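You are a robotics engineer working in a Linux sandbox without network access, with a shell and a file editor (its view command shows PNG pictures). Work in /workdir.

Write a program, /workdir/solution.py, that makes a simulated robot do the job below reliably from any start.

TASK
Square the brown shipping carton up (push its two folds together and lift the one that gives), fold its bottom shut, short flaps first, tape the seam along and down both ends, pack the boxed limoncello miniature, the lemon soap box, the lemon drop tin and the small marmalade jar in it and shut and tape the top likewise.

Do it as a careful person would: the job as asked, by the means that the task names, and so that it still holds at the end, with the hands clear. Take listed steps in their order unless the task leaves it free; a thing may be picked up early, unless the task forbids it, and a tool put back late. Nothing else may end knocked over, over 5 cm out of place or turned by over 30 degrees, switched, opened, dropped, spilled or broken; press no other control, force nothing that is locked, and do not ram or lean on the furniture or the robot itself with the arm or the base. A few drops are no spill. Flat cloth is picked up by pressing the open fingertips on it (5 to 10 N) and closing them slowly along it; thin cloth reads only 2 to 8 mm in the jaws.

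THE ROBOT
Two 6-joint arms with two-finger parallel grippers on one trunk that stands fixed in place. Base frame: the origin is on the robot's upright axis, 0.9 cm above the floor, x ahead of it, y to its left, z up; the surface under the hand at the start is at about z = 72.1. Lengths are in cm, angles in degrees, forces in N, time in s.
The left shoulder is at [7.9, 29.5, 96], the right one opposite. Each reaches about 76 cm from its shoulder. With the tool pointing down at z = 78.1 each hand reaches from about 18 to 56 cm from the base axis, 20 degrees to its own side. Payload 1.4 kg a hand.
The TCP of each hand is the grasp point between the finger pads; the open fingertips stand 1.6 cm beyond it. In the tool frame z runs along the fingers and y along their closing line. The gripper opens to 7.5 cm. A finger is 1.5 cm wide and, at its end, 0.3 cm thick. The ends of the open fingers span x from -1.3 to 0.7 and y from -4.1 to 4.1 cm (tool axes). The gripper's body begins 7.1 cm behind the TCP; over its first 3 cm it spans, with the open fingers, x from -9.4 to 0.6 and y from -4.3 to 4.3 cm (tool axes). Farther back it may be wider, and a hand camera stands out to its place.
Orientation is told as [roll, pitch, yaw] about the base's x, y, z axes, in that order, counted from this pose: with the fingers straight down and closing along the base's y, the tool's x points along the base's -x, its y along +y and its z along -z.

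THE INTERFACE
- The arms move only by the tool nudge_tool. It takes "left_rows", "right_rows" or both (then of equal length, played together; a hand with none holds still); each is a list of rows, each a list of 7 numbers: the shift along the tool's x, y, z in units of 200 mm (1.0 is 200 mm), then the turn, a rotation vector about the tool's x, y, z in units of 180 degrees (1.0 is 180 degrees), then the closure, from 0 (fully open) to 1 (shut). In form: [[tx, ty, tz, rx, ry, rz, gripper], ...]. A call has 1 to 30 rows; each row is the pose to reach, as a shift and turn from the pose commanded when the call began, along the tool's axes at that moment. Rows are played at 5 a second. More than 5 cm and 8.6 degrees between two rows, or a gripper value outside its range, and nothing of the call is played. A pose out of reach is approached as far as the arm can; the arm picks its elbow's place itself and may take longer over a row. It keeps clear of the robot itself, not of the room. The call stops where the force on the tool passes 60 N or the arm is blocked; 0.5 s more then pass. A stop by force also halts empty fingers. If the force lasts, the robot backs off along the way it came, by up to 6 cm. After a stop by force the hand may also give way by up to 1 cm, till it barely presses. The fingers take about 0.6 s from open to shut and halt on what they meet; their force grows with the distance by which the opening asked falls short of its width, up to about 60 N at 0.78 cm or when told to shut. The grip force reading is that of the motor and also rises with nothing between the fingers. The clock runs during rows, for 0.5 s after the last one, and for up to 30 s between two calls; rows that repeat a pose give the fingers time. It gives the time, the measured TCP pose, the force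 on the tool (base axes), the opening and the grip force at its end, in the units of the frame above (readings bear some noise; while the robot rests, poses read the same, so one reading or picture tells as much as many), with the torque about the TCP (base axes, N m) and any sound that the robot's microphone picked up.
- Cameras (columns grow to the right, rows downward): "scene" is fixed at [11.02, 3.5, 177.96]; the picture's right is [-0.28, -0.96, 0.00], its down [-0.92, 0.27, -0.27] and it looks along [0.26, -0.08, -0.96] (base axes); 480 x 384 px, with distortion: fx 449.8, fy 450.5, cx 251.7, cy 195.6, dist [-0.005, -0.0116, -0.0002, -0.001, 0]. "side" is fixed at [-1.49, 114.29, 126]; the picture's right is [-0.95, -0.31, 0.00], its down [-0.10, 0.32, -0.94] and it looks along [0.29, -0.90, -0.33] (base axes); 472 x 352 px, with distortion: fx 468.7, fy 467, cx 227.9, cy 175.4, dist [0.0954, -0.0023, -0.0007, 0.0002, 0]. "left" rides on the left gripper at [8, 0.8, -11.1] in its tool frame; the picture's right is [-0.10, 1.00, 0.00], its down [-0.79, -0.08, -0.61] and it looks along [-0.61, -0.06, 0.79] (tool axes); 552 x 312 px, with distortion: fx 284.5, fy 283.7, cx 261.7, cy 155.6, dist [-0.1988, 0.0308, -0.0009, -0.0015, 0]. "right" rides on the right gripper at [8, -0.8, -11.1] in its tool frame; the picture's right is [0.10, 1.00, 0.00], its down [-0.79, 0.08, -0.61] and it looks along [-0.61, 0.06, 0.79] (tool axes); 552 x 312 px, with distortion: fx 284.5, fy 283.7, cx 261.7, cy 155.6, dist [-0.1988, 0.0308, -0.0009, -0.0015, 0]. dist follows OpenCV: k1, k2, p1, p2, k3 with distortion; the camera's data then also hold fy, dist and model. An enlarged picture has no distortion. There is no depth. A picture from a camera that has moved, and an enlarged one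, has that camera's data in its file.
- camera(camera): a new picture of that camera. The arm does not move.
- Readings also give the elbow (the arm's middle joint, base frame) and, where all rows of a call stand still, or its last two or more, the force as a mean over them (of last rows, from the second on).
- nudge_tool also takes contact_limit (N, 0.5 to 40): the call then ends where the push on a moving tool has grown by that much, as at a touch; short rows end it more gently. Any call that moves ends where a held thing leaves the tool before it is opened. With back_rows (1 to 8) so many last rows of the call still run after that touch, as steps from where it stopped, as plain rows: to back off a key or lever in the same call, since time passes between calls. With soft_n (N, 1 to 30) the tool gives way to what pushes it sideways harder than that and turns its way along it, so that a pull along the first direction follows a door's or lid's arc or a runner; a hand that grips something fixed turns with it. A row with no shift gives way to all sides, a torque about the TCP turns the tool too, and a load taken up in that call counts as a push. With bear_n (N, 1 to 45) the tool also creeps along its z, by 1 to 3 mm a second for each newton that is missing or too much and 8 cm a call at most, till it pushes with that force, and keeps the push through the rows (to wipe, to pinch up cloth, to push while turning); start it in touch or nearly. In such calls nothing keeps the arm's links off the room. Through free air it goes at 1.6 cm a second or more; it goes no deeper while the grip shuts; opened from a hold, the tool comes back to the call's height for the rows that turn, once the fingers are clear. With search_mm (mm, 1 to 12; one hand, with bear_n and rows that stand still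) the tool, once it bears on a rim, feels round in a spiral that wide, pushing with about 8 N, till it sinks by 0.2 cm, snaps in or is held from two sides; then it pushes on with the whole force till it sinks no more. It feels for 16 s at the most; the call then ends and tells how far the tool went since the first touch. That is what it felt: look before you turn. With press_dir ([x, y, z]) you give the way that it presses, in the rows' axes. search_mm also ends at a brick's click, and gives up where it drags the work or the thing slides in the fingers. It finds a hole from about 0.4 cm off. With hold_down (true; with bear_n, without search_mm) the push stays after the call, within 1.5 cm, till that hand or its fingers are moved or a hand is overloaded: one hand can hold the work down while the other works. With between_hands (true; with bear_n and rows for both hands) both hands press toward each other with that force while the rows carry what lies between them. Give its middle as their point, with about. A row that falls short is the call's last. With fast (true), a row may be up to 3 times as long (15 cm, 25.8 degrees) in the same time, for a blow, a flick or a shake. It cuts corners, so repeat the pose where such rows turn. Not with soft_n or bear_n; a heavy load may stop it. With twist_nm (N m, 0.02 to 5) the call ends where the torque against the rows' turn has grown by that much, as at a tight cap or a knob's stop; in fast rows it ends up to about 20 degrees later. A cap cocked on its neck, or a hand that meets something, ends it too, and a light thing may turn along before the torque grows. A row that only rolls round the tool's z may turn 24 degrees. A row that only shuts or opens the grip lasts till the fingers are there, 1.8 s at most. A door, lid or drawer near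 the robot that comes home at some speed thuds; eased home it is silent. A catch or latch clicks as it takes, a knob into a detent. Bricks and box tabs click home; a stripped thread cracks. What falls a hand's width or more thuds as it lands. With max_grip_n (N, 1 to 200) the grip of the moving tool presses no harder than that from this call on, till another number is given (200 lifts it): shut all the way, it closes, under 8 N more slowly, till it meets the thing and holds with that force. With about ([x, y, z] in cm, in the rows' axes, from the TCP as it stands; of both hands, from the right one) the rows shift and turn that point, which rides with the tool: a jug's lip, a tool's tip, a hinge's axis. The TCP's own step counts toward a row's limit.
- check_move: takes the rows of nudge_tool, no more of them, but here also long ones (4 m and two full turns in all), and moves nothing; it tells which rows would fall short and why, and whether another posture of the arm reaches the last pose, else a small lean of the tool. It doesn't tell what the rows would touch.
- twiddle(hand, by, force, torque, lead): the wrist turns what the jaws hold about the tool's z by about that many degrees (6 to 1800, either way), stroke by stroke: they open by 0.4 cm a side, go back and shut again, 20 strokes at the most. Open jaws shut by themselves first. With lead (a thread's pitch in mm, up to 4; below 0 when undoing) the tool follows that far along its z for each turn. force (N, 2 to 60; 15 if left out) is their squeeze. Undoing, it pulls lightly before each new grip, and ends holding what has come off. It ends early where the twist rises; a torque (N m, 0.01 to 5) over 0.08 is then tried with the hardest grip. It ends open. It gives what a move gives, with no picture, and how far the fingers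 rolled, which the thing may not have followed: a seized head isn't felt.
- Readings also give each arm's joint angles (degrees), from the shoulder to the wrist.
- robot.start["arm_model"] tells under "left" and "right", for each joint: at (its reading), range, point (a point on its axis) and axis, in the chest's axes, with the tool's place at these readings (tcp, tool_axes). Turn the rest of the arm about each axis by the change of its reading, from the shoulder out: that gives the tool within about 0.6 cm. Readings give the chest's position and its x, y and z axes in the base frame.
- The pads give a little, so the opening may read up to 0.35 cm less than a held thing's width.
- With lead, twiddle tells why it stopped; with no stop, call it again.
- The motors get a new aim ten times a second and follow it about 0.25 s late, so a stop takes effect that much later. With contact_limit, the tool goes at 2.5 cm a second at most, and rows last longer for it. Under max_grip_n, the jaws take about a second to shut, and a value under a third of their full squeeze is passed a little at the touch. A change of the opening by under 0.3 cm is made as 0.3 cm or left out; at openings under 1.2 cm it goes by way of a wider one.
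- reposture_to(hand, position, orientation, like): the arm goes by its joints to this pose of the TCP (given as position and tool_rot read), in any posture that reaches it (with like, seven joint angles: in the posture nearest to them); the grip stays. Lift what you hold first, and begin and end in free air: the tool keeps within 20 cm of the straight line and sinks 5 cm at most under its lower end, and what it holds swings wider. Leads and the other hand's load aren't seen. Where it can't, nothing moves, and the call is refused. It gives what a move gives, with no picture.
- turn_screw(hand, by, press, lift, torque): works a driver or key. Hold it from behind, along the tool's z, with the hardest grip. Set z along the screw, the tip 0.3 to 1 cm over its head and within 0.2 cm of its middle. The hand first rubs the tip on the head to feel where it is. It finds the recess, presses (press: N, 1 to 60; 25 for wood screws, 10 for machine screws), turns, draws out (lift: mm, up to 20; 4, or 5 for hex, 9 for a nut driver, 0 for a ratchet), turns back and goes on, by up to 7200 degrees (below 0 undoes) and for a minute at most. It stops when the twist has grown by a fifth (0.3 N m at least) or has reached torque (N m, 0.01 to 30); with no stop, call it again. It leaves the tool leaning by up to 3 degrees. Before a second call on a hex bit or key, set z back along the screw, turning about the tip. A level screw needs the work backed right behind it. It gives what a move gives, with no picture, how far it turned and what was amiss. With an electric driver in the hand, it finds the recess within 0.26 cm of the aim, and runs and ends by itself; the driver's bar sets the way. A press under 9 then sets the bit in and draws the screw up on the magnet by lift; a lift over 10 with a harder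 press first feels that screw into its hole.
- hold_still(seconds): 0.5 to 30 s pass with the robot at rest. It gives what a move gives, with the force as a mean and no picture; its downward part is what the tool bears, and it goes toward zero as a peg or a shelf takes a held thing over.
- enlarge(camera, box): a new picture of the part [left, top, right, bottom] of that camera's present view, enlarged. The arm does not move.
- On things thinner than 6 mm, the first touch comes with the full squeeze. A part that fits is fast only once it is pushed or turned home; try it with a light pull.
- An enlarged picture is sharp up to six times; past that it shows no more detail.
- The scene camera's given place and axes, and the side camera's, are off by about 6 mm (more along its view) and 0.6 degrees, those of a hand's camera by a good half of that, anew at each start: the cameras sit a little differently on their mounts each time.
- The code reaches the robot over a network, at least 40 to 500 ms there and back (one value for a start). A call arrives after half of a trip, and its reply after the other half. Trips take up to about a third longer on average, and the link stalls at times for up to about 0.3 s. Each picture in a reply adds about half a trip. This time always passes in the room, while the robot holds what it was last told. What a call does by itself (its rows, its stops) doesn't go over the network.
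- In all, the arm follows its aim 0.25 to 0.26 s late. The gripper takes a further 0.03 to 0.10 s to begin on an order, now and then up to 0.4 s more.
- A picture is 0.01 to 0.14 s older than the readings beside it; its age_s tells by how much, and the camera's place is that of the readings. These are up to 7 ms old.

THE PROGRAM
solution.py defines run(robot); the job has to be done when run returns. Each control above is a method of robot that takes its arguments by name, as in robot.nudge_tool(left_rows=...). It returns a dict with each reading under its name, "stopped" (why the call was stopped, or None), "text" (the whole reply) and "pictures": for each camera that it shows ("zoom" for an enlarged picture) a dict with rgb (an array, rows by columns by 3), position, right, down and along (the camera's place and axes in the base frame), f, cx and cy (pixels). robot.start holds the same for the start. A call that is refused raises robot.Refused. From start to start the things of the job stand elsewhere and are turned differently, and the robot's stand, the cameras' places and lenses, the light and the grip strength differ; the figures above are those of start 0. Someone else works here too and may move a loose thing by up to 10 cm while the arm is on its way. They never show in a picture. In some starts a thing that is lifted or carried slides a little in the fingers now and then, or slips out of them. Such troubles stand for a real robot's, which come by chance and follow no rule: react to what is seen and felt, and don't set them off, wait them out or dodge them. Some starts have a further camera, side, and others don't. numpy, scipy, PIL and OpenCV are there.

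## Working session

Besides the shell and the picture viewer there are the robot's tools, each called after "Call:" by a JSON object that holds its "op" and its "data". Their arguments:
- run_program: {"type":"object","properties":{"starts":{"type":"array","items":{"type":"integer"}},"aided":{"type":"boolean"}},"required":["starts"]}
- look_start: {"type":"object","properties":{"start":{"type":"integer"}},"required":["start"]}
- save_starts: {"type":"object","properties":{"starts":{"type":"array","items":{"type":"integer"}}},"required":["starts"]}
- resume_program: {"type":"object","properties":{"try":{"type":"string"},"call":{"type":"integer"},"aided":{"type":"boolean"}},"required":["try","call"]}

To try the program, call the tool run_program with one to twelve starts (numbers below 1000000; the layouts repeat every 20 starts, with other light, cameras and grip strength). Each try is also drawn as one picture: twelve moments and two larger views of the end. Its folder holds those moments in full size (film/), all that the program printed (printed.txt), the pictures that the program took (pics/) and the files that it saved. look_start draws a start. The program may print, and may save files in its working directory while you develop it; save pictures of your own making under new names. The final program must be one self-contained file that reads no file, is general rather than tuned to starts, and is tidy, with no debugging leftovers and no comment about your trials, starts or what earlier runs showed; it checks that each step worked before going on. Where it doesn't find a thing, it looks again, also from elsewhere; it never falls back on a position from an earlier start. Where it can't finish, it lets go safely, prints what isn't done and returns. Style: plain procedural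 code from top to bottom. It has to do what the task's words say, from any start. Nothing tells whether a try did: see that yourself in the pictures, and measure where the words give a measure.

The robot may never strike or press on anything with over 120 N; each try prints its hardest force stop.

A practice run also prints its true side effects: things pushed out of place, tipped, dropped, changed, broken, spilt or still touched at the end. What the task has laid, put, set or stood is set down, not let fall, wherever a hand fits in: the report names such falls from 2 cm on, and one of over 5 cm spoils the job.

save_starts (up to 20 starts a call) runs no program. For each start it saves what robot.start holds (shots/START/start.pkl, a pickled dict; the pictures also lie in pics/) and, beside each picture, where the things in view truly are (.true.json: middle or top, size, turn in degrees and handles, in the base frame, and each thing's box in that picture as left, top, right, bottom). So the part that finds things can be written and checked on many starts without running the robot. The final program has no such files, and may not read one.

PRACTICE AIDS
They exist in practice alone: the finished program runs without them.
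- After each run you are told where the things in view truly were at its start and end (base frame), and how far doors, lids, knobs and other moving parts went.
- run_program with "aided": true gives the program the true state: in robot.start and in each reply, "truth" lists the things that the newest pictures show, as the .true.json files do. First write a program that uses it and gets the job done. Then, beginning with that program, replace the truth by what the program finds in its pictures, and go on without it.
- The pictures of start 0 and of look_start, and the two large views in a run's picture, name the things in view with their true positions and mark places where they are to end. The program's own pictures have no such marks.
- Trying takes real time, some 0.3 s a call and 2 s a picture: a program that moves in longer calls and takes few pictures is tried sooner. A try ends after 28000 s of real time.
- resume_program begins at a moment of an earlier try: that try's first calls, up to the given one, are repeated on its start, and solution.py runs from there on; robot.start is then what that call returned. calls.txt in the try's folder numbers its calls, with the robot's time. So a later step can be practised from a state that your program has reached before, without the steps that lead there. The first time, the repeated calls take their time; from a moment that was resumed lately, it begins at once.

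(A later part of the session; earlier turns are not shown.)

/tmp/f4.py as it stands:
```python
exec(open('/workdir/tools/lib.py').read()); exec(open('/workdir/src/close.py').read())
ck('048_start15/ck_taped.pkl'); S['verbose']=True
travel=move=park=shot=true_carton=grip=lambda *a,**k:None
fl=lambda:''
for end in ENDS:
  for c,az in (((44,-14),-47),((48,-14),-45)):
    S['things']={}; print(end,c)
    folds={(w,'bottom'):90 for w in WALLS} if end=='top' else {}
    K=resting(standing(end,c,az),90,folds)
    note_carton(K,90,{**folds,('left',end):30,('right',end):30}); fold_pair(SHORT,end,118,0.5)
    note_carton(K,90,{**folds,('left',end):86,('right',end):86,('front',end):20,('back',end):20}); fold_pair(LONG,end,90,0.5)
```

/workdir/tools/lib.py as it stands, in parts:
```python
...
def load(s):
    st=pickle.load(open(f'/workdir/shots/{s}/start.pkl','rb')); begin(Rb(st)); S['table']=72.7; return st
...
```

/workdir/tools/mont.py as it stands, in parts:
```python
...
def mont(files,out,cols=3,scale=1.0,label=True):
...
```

```bash
cd /workdir; cat src/dev.py tools/build.py tools/dry.py tools/lib.py tools/mont.py tools/maps.py; cat exp/f3.py exp/f4.py exp/c1.py | head -80
```

```text
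# ---------------------------------------------------------------- development aids
import pickle, time, os
np.set_printoptions(precision=2, suppress=True, linewidth=200)
TRUTH = {}


class Spy:
    def __init__(self, robot):
        self.r = robot; self.start = robot.start; self.Refused = robot.Refused; self.n = 0; self.log = []
        self.keep(robot.start)
    def keep(self, reply):
        for t in reply.get('truth') or []:
            TRUTH[t['name'].replace('brown shipping ', '')] = dict(t, call=self.n)
    def __getattr__(self, name):
        def call(**k):
            self.n += 1
            reply = getattr(self.r, name)(**k)
            self.keep(reply)
            if 'left_position' in reply and 'aim' in S:
                self.log.append((self.n, {k: v for k, v in reply.items() if k not in ('pictures', 'text')}, dict(S['aim'])))
                if len(self.log) % 5 == 0 or 'out of reach' in reply['text']: pickle.dump(self.log, open('log.pkl', 'wb'))
            if name in ('nudge_tool', 'hold_still', 'reposture_to'):
                extra = [l for l in reply['text'].split('\n') if not l.startswith(('clock', 'left_', 'right_', 'chest', 'left joints', 'right joints', 'heard: rip'))]
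                if extra: print('   [%d]' % self.n, ' | '.join(extra))
            return reply
        return call


def show(tag, *hands):
    for h in hands or HANDS:
        M, A = measured(h), S['aim'][h]
        print('[%d] %s %s' % (S['robot'].n, tag, h[0]), fm(M[:3, 3]), 'err', fm(M[:3, 3] - A[:3, 3]), 'rot', fm(rotvec(M[:3, :3] @ A[:3, :3].T), 0), 'F', fm(force(h), 0), 'gap', gap(h))


def raw_project(c, P):
    d = np.asarray(P, float) - c['position']
    z = d @ c['along']
    return vec(c['cx'] + c['f'] * (d @ c['right']) / z, c['cy'] + c['f'] * (d @ c['down']) / z), z


def peek(cam, centre, radius):
    c = S['cams'][cam]
    (u, v), z = raw_project(c, centre)
    h, w = c['shape']
    a = min(c['f'] * radius / z, w / 2); b = a * h / w
    u = np.clip(u, a, w - a); v = np.clip(v, b, h - b)
    return S['robot'].enlarge(camera=cam, box=[int(u - a), int(v - b), int(u + a), int(v + b)])['pictures']['zoom']


def tstate(tag='', gun=False):
    n = S['robot'].n
    out = []
    for k, t in TRUTH.items():
        if t['call'] != n: continue
        if k == 'carton' or (gun and k == 'blue tape gun'): out.append('%s %s yaw %g tilt %s' % (k, fm(t['centre']), t.get('yaw'), t.get('tilt')))
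        elif 'now' in t and abs(t['now']) > 1.0 and k not in ('carton back wall',): out.append('%s=%g' % (''.join(w[0] if i else w[:2] for i, w in enumerate(k.split()[1:3])), t['now']))
    print('[%d] %s truth:' % (n, tag), '; '.join(out))


def checkpoint(name):
    note(S['robot'].hold_still(seconds=0.5))
    pickle.dump(({k: v for k, v in S.items() if k not in ('robot', 'whole')}, TRUTH, S['robot'].n), open('ck_%s.pkl' % name, 'wb'))
    print('CHECKPOINT', name, 'call', S['robot'].n, 'clock', S['reading']['clock'])


def dev_begin(robot, state=None):
    spy = Spy(robot)
    if state and robot.start['clock'] > 0:
        import base64, zlib
        s, t, n = pickle.loads(zlib.decompress(base64.b64decode(state)))
        S.clear(); S.update(s); TRUTH.update(t); spy.n = n; S['robot'] = spy
        note(robot.start)
    else:
        begin(spy)
        S['cams'] = {k: dict({a: b for a, b in p.items() if a != 'rgb'}, shape=p['rgb'].shape[:2]) for k, p in robot.start['pictures'].items()}
    return spy


def carton0():
    t = TRUTH['carton']
    return pose([t['centre'][0], t['centre'][1], t['foot_top_z'][0]], rot(UP, t['yaw']))


def tip(p, R, off=(0, 0, 1.6)):
    return pose(np.asarray(p, float) - R @ np.asarray(off, float), R)


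def chk(hand, Ts):
    r = [solve_arm(hand, T) for T in (Ts if isinstance(Ts, list) else [Ts])]
    k = int(np.argmin([a[1] for a in r]))
    if r[k][1] < 3: print('!! reach', hand, k, r[k][0], round(r[k][1], 1))
    return Ts


def fm(v, n=1):
    return '(' + ' '.join('%.*f' % (n, a) for a in np.ravel(v)) + ')'


def lean(d, t):
    return unit(d) * math.sin(math.radians(t)) - UP * math.cos(math.radians(t))





def gun0():
    t = TRUTH['blue tape gun']
    return pose([t['centre'][0], t['centre'][1], t['foot_top_z'][0]], rot(UP, t['yaw'])) @ pose((3.8, 0.93, 0))


def true_carton(tag=None):
    """(K, angle, folds) from the newest truth."""
    n = max(t['call'] for k, t in TRUTH.items() if k.startswith('carton ') and 'now' in t)
    seen = {k: t for k, t in TRUTH.items() if t['call'] == n and k.startswith('carton') and 'centre' in t and 'leaflet' not in k}
    folds = {tuple(k.split()[1:3]): t['now'] for k, t in TRUTH.items() if k.endswith('flap')}
    key = lambda k: 'front' if k == 'carton' else k.split()[1] if k.endswith('wall') else tuple(k.split()[1:3])
    def res(x):
        P = panels(pose(x[:3], from_rotvec(x[3:6])), x[6], folds); r = []
        for k, t in seen.items():
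            r += list(P[key(k)][0][:3, 3] - t['centre'])
            if k.endswith('flap'): r += list(8 * (P[key(k)][0][:3, 0] * ENDS[key(k)[1]] - t['axis']))
            if k.endswith('wall'): r += [x[6] - (180 - t['now'] if 'back' in k else t['now'])]
        return np.array(r)
    c = np.mean([t['centre'] for t in seen.values()], 0); best = None
    for R in Rotation.create_group('O'):
        s = optimize.least_squares(res, np.r_[c, np.degrees(R.as_rotvec()), 60], max_nfev=40)
        if best is None or s.cost < best.cost: best = s
        if best.cost < 0.3: break
    x = best.x; K = pose(x[:3], from_rotvec(x[3:6]))
    if 'carton' not in S: S['things']['carton'] = list(panels(K, x[6], folds).values())
    if tag is not None:
        print('[%d] %s carton' % (S['robot'].n, tag), fm(x[:3]), 'e az %.0f z %.2f' % (heading(K[:3, 0]), K[2, 0]), 'fz %.2f nz %.2f' % (K[2, 1], K[2, 2]), 'ang %.1f' % x[6], 'cost %.2f' % best.cost if best.cost > .3 else '',
              ' '.join('%s%s=%.0f' % (key(k)[0][0], key(k)[1][0], t['now']) for k, t in seen.items() if k.endswith('flap') and abs(t['now']) > 1))
    return K, x[6], folds


def shot(centre=None, radius=24, cam='side'):
    if centre is None: centre = np.mean([b[0][:3, 3] for b in S['things']['carton']], 0)
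    peek(cam, centre, radius)


def true_things():
    S['table'] = TRUTH['carton']['foot_top_z'][0] if 'carton' in TRUTH else TRUTH['carton left wall']['centre'][2] - 0.8
    for k, t in TRUTH.items():
        if 'size' in t and 'centre' in t and k != 'carton': S['things'][k] = [(pose(t['centre'], rot(UP, t['yaw'])), np.array(t['size']) / 2)]
    S['verbose'] = True


def dbg(tag, hand, spot=TIP, C=np.eye(4), end='\n'):
    print(tag, hand[0], fm(at(inv(C) @ measured(hand), spot), 2 if tag else 1) + fm(force(hand), 0), end=end)


def dbg_choice(hand, path, settings):
    if S.get('verbose', 0) > 1:
        room, free = clearance(hand, path, **settings)
        print('   choose', hand[0], 'free %.1f@%d room %.0f' % (free.min(), free.argmin(), room.min()), 'z', fm(path[-1, :3, 2], 2), 'q', fm(solve_arm(hand, path[-1])[0], 0))


def fl():
    return ' '.join('%s%s=%.0f' % (k.split()[1][0], k.split()[2][0], t['now']) for k, t in sorted(TRUTH.items()) if k.endswith('flap') and abs(t['now']) > 2 and t['call'] >= S['robot'].n - 1)


def inspect(hand, target, normal, far=(18, 30)):
    q = np.random.default_rng(0).uniform((-60, -30, 25, -80, 10, -110), (85, 90, 160, 80, 170, 110), (400000, 6))
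    T = tool_pose(hand, q)
    sight = target - T[:, :3, 3] - T[:, :3, :3] @ vec(8, 0, -11.1)
    d = np.linalg.norm(sight, axis=1)
    good = ((T[:, :3, :3] @ unit((-0.42, 0, 0.9)) * sight).sum(1) > 0.985 * d) & (d > far[0]) & (d < far[1])
    T, m = T[good], -(sight @ normal / d)[good]
    m[clearance(hand, T)[1] < 3.5] = -9
    travel(hand, T[np.argmax(m)], 7.5); look(hand)


def limit(hand, T, opening, boxes):
    _, m, r = arm_balls(hand, T, opening)
    d = {k: box_distance(m, b) - r for k, b in boxes.items()}
    return ' '.join('%s:%d=%.1f' % (k if isinstance(k, str) else k[0] + k[1][0].upper(), d[k].argmin() - PALM, d[k].min()) for k in sorted(d, key=lambda k: d[k].min())[:3])


TRUE_NAME = {'limoncello': 'boxed limoncello miniature', 'soap box': 'lemon soap box', 'tin': 'lemon drop tin', 'jar': 'small marmalade jar'}


def true_good(name, say=False):
    t = TRUTH[TRUE_NAME[name]]
    G = pose(vec(*t['centre'][:2], t['foot_top_z'][0]) + S.get('bias', 0), rot(UP, t['yaw']))
    if say: print('   true', name, fm(G[:3, 3]), 'in carton', fm(at(inv(S['carton']), G[:3, 3])), 'tilt', t['tilt'], 'age', S['robot'].n - t['call'])
    return G
"""build.py exp/x.py [checkpoint.pkl]: solution.py = library + experiment"""
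import sys,base64,zlib,re
exp=open(sys.argv[1]).read()
m=re.match(r'#use (.*)',exp)
parts=m.group(1).split() if m else ['base','dev']
out=''.join(open(f'/workdir/src/{p}.py').read()+'\n' for p in parts)
state=repr(base64.b64encode(zlib.compress(open(sys.argv[2],'rb').read())).decode()) if len(sys.argv)>2 else 'None'
out+=f'STATE = {state}\n'+exp
compile(out,'solution.py','exec')
open('/workdir/solution.py','w').write(out)
"""dry.py START: plays solution.py against an ideal stand-in robot to catch reach errors and typos."""
import sys,pickle,runpy,json,glob,numpy as np,os
s=int(sys.argv[1]); G=runpy.run_path('/workdir/solution.py'); G=G['run'].__globals__
st=pickle.load(open(f'/workdir/shots/{s}/start.pkl','rb'))
st['truth']=[t for f in glob.glob(f'/workdir/shots/{s}/pics/*.true.json') for t in json.load(open(f))['things']]
def reply():
    r=dict(st);r['truth']=[];r['text']='clock'
    for h in ('left','right'):
        T=G['S']['sent'][h]; r[h+'_position']=list(T[:3,3]); r[h+'_tool_rot']=list(G['Rotation'].from_matrix(T[:3,:3]@G['FINGERS_DOWN']).as_euler('xyz',degrees=True)); r[h+'_finger_gap']=G['S']['gap'][h]
    return r
class R:
    start=st
    class Refused(Exception):pass
    def __getattr__(self,n):
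        def c(**k):
            r=reply(); r['pictures']=dict(st['pictures'],zoom=st['pictures']['scene']); return r
        return c
if G.get('STATE'):
    import base64,zlib
    R.start=dict(pickle.loads(zlib.decompress(base64.b64decode(G['STATE'])))[0]['reading'])
os.chdir('/tmp'); G['adjust']=lambda K,*a:K; G['fit_edges']=lambda m,g,*a:(np.array(g,float),1,None); G['true_carton']=lambda *a:(G['S']['carton'],90,G['S']['folds'])
if len(sys.argv)<3: G['print']=lambda *a,**k:None
G['run'](R()); print('dry ok')
import sys,os
sys.path.insert(0,'/workdir/tools')
from mont import mont
for _p in os.environ.get('PARTS','base plan see find square handle tape dev').split(): exec(compile(open(f'/workdir/src/{_p}.py').read(),_p,'exec'))
def draw(view,boxes,camera=None,im=None,col=None):
    im=view['rgb'][:,:,::-1].astype(np.uint8).copy() if im is None else im
    camera=view['pose'] if camera is None else camera
    w,l,n,c=edge_marks(view,camera,boxes)
    if len(w):
        for p,k in zip(project(view,mark_places(boxes,w,l),camera)[0],np.abs(c).argmax(1)): cv2.circle(im,tuple((p*8).round().astype(int)),6,col or [(0,0,255),(0,255,0),(255,0,0)][k],-1,cv2.LINE_AA,3)
    cv2.drawContours(im,cv2.findContours(view['hidden'],cv2.RETR_LIST,cv2.CHAIN_APPROX_NONE)[0],-1,(255,255,0),1)
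    return im
class Rb:
    def __init__(s,st): s.start=st
def load(s):
    st=pickle.load(open(f'/workdir/shots/{s}/start.pkl','rb')); begin(Rb(st)); S['table']=72.7; return st
def ck(f,s=15):
    load(s); S.update(pickle.load(open('/workdir/runs/'+f,'rb'))[0])
import sys,cv2,numpy as np
def mont(files,out,cols=3,scale=1.0,label=True):
    ims=[]
    for f in files:
        im=cv2.imread(f) if isinstance(f,str) else f
        if im is None: continue
        im=cv2.resize(im,None,fx=scale,fy=scale,interpolation=cv2.INTER_CUBIC if scale>1 else cv2.INTER_AREA)
        if label and isinstance(f,str): cv2.putText(im,'/'.join(f.split('/')[-3:]).replace('/pics','').replace('.png',''),(3,14),0,0.45,(0,255,255),1)
        ims.append(im)
    h=max(i.shape[0] for i in ims);w=max(i.shape[1] for i in ims)
    rows=(len(ims)+cols-1)//cols
    M=np.zeros((rows*h,min(cols,len(ims))*w,3),np.uint8)
    for k,i in enumerate(ims):
        r,c=divmod(k,cols);M[r*h:r*h+i.shape[0],c*w:c*w+i.shape[1]]=i
    cv2.imwrite(out,M)
if __name__=='__main__':
    mont(sys.argv[4:],sys.argv[1],int(sys.argv[2]),float(sys.argv[3]))
import pickle,sys,json,glob
exec(open('/workdir/src/base.py').read())
sys.path.insert(0,'tools');from mont import mont
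ims=[];LAY={}
for s in range(20):
    st=pickle.load(open(f'shots/{s}/start.pkl','rb'));c=st['pictures']['scene']
    T={}
    for f in glob.glob(f'/workdir/shots/{s}/pics/*.true.json'):
        for t in json.load(open(f))['things']: T[t['name'].replace('brown shipping ','')]=t
    lw=T['carton left wall']; ax=np.array(lw['axis']); yaw=heading(-ax)-90
    if 'carton' in T: yaw=T['carton']['yaw']
    ctr=np.array(lw['centre'])+3.5*toward(yaw); ctr[2]-=0.8
    LAY[s]=dict(T=T,yaw=yaw,ctr=ctr)
    k=3.0
    X,Y=np.meshgrid(95-np.arange(int(95*k))/k,60-np.arange(int(155*k))/k,indexing='ij')
    d=np.stack([X,Y,X*0+ctr[2]],-1)-c['position'];z=d@c['along'];a=d@c['right']/z;b=d@c['down']/z;r=a*a+b*b;g=1+c['dist'][0]*r+c['dist'][1]*r*r
    im=cv2.remap(c['rgb'][:,:,::-1].copy(),(c['cx']+c['f']*a*g).astype('f'),(c['cy']+c['fy']*b*g).astype('f'),cv2.INTER_LINEAR)
    P=lambda p:(int((60-p[1])*k),int((95-p[0])*k))
    for y in (30,-30):
        cv2.circle(im,P((6,y)),int(53*k),(0,255,0),1)
    cv2.circle(im,P((6,30)),int(70*k),(0,255,255),1)
    C=pose(ctr,rot(UP,yaw));cv2.polylines(im,[np.array([P(at(C,(x,y,0))) for x,y in((-11,-12.5),(26,-12.5),(26,12.5),(-11,12.5))])],False,(0,0,255),1)
    cv2.circle(im,P(at(C,(7,-12.5,0))),4,(0,0,255),-1)
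    cv2.putText(im,str(s),(3,20),0,0.7,(255,255,0),2);ims.append(im)
    print(s,round(yaw),np.round(at(C,(7.5,0,0))),end='; ')
mont(ims,'view/a.png',4);pickle.dump(LAY,open('tools/lay.pkl','wb'))
#use base plan see find square handle tape close dev
def trial(opening,F,grasp=(0,1,0)):
        K=S['carton']; grasp=vec(*grasp)
        turns = slanted(range(0, 360, 15), (20, 30, 40, 50, 60, 70), range(0, 360, 20))
        paths = {hand: placed([at(K, grasp - (SIDE[hand] * (LENGTH / 2 + d), 0, 0)) for d in (2.5,0.3)], turns) for hand in HANDS}
        bonus = {hand: 4 * SIDE[hand] * turns[:, :, 2] @ K[:3, 0] for hand in HANDS}
        paths = choose_pair(paths, bonus, opening=opening, touching=True)
        for hand in HANDS: travel(hand, paths[hand][0], opening)
        def c(z,F): return {hand: pressing(hand, shifted(paths[hand][1],z*UP), (F * SIDE[hand] * K[:3, 0], TIP)) for hand in HANDS}
        move(speed=4,**c(0,0)); move(speed=4,wait=2,**c(0,F))
        print('az %.0f'%heading(K[:3,0]),F,[fm(SIDE[h]*K[:3,0]@measured(h)[:3,:3],2) for h in HANDS],end=' ')
        move(speed=2,**c(3,F)); look(); print([fm(at(inv(K)@measured(h),TIP))+fm(force(h)@K[:3,:3],0) for h in HANDS],fm(TRUTH['carton front bottom flap']['centre']),fm(TRUTH['carton front bottom flap']['axis'],2))
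        shot(radius=18,cam='scene')
        move(speed=3,**c(0,F)); move(speed=4,**c(0,0)); move(speed=4,**{h:paths[h][0] for h in HANDS}); park(*HANDS); see_carton()

def spin(deg):
    K=S['carton']; pivot=at(K,(8,0,0))
    way=[turned(K,pivot,UP,a) for a in np.linspace(0,deg,4)]
    pts=[at(K,(-8.5,2,-10.5))]+[at(T,(-8.5,2,-8)) for T in way]
    P=placed(pts,slanted(range(0,360,15),(20,30,40,50,60),range(0,360,20)))
    hand,k=best_hand(P,opening=0.1,touching=True,**surroundings([(T,S['angle'],S['folds']) for T in [K]+way]))
    travel(hand,P[k][0],0.1); move(speed=4,**{hand:list(P[k])}); move(speed=8,**{hand:P[k][2]}); note_carton(way[-1],S['angle']); park(*HANDS); see_carton()

def run(robot):
    robot=dev_begin(robot,STATE); S['whole']=look(); S['verbose']=False
    trial(0.1,20)
    spin(-25); trial(0.1,9)
    spin(-25); checkpoint('spun'); print(fm(S['carton'][:3,3])); trial(0.1,9)
#use base plan see find square handle tape close dev
def where():
    shot(); t=[t for k,t in TRUTH.items() if k in ('carton back wall',)][0]; return vec(*t['centre'])
def run(robot):
    robot=dev_begin(robot,STATE); S['whole']=look(); S['verbose']=False
    turns=slanted(range(0,360,10),range(0,71,5),range(0,360,10)); sg=1
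    for opening,n in ((0.1,(0,0,1)),(0.1,(-0.4,0,0.9)),(0.1,(0.5,0,0.85)),(0.1,(0.85,0,0.5)),(0.1,(0,0.35,0.94)),(0.1,(0,-0.7,0.7)),(0.1,(-0.3,0.6,0.7)),(4,(0,0,1)),(4,(0.5,0,0.85))):
        R=turns[-turns[:,2,:]@unit(n)>0.993]
        P=placed([seam_point('bottom',0,z)+4.5*S['carton'][:3,2]*(opening<1) for z in (3,0)],R)
        hand,k=best_hand(P,opening=opening,touching=True); T=P[k][1]
        travel(hand,P[k][0],opening); move(speed=4,wait=1,**{hand:[T,pressing(hand,T,(-8*UP,TIP))]}); a=where(); ta=at(measured(hand),TIP)
        d=S['carton'][:3,2]*sg; sg=-sg
        move(speed=2,wait=1,**{hand:pressing(hand,shifted(T,2.5*d),(-8*UP,TIP))}); b=where(); tb=at(measured(hand),TIP)
        print(opening,hand,fm(-T[2,:3],2),'tip %.1f carton %.1f'%((tb-ta)@d,(b-a)@d),fm(force(hand)@S['carton'][:3,:3],0))
        move(speed=6,**{hand:[shifted(T,2.5*d),P[k][0]]}); note_carton(shifted(S['carton'],(b-a)*vec(1,1,0)),S['angle'])
#use base plan dev
def run(robot):
    robot=dev_begin(robot); true_things(); K,_,_=true_carton('start')
    S['things']['leaflet']=[(pose((85,-20,86)),vec(20,50,14))]
    out=[]; rng=np.random.default_rng(int(K[0,3]*10))
    park={h:tool_pose(h,vec(-35,-10,75,70,90,0)) for h in HANDS}
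    for h in HANDS: travel(h,park[h],0.1)
    out.append(('scene',robot.camera(camera='scene')['pictures']['scene'],S['reading']))
    out.append(('scene',peek('scene',K[:3,3],28),S['reading']))
    for h in HANDS:
        q=rng.uniform(JOINT_RANGE[:,0]+8,JOINT_RANGE[:,1]-8,(400000,6)); q[:,0]=rng.uniform(-40,80,len(q)); q=q[q[:,2]>40]
        T=tool_pose(h,q); d=K[:3,3]-(T[:,:3,3]+T[:,:3,:3]@vec(8,0,-11.1)); r=np.linalg.norm(d,axis=1)
        ok=((T[:,:3,:3]@unit((-0.45,0,0.89))*d).sum(1)/r>0.985)&(r>24)&(r<40)&(-d[:,2]/r>0.55)
        q,T=q[ok],T[ok]; ok=(clearance(h,T)[1]>5)&(np.abs(solve_arm(h,T)[0]-q).max(1)<1); q=q[ok]
        pick=[0]
        while len(pick)<24: pick.append(np.argmax(np.linalg.norm((q[:,None]-q[pick])/q.std(0),axis=2).min(1)))
        q=q[pick]; q=q[np.argsort(q[:,5])]
        for a in q:
            travel(h,tool_pose(h,a)); note(robot.hold_still(seconds=0.5))
            out.append((h,robot.camera(camera=h)['pictures'][h],S['reading']))
        travel(h,park[h])
    pickle.dump((K,out),open('views.pkl','wb'))
```

```bash
cd /workdir; ls runs/068_start0/pics; python3 - <<'E'
import sys,pickle,cv2
sys.path.insert(0,'tools')
from mont import mont
ims=[]
for s in range(12):
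    V,T,K,z=pickle.load(open(f'runs/068_start{s}/survey.pkl','rb'))
    im=V['whole']['rgb'][:,:,::-1].copy(); cv2.putText(im,str(s),(5,20),0,0.7,(0,255,255),2); ims.append(im)
mont(ims,'view/a.png',4,0.9)
print(T.keys()); 
for k,t in T.items():
    if 'carton ' not in k or 'leaflet' in k: print(k,{a:b for a,b in t.items() if a not in('name','box','call')})
E
```

```text
000_left.json
000_left.png
000_right.json
000_right.png
000_scene.json
000_scene.png
000_side.json
000_side.png
004_scene.json
004_scene.png
005_left.json
005_left.png
006_right.json
006_right.png
007_zoom.json
007_zoom.png
008_zoom.json
008_zoom.png
009_zoom.json
009_zoom.png
dict_keys(['carton', 'boxed limoncello miniature', 'carton inside', 'lemon soap box', 'lemon drop tin', 'small marmalade jar', 'carton back bottom flap', 'carton front bottom flap', 'carton back wall', 'carton left bottom flap', 'carton left wall', 'carton back top flap', 'carton front top flap', 'carton left top flap', 'terracotta tile', 'folded blue t-shirt'])
carton {'centre': [42.8, -16.1, 72.9], 'size': [22.0, 10.1, 0.4], 'yaw': -102.0, 'tilt': 0, 'foot_top_z': [72.7, 73.0]}
boxed limoncello miniature {'centre': [59.7, 12.4, 75.3], 'size': [10.7, 3.5, 3.5], 'yaw': 71.0, 'tilt': 0, 'foot_top_z': [73.5, 77.0]}
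lemon soap box {'centre': [68.0, 9.0, 74.9], 'size': [7.4, 4.7, 2.8], 'yaw': 71.0, 'tilt': 0, 'foot_top_z': [73.5, 76.3]}
lemon drop tin {'centre': [47.7, 12.3, 75.0], 'size': [5.9, 5.9, 3.0], 'yaw': 68.0, 'tilt': 0, 'foot_top_z': [73.5, 76.5]}
small marmalade jar {'centre': [51.1, 20.7, 75.5], 'size': [5.5, 5.5, 4.1], 'yaw': 68.0, 'tilt': 0, 'foot_top_z': [73.5, 77.6]}
terracotta tile {'centre': [45.1, 60.4, 73.1], 'size': [9.8, 9.8, 0.9], 'yaw': -89.0, 'tilt': 0, 'foot_top_z': [72.7, 73.5]}
folded blue t-shirt {'centre': [64.6, 59.7, 77.8], 'size': [18.9, 22.9, 2.1], 'yaw': -89.0, 'tilt': 0, 'foot_top_z': [76.6, 79.1]}
```

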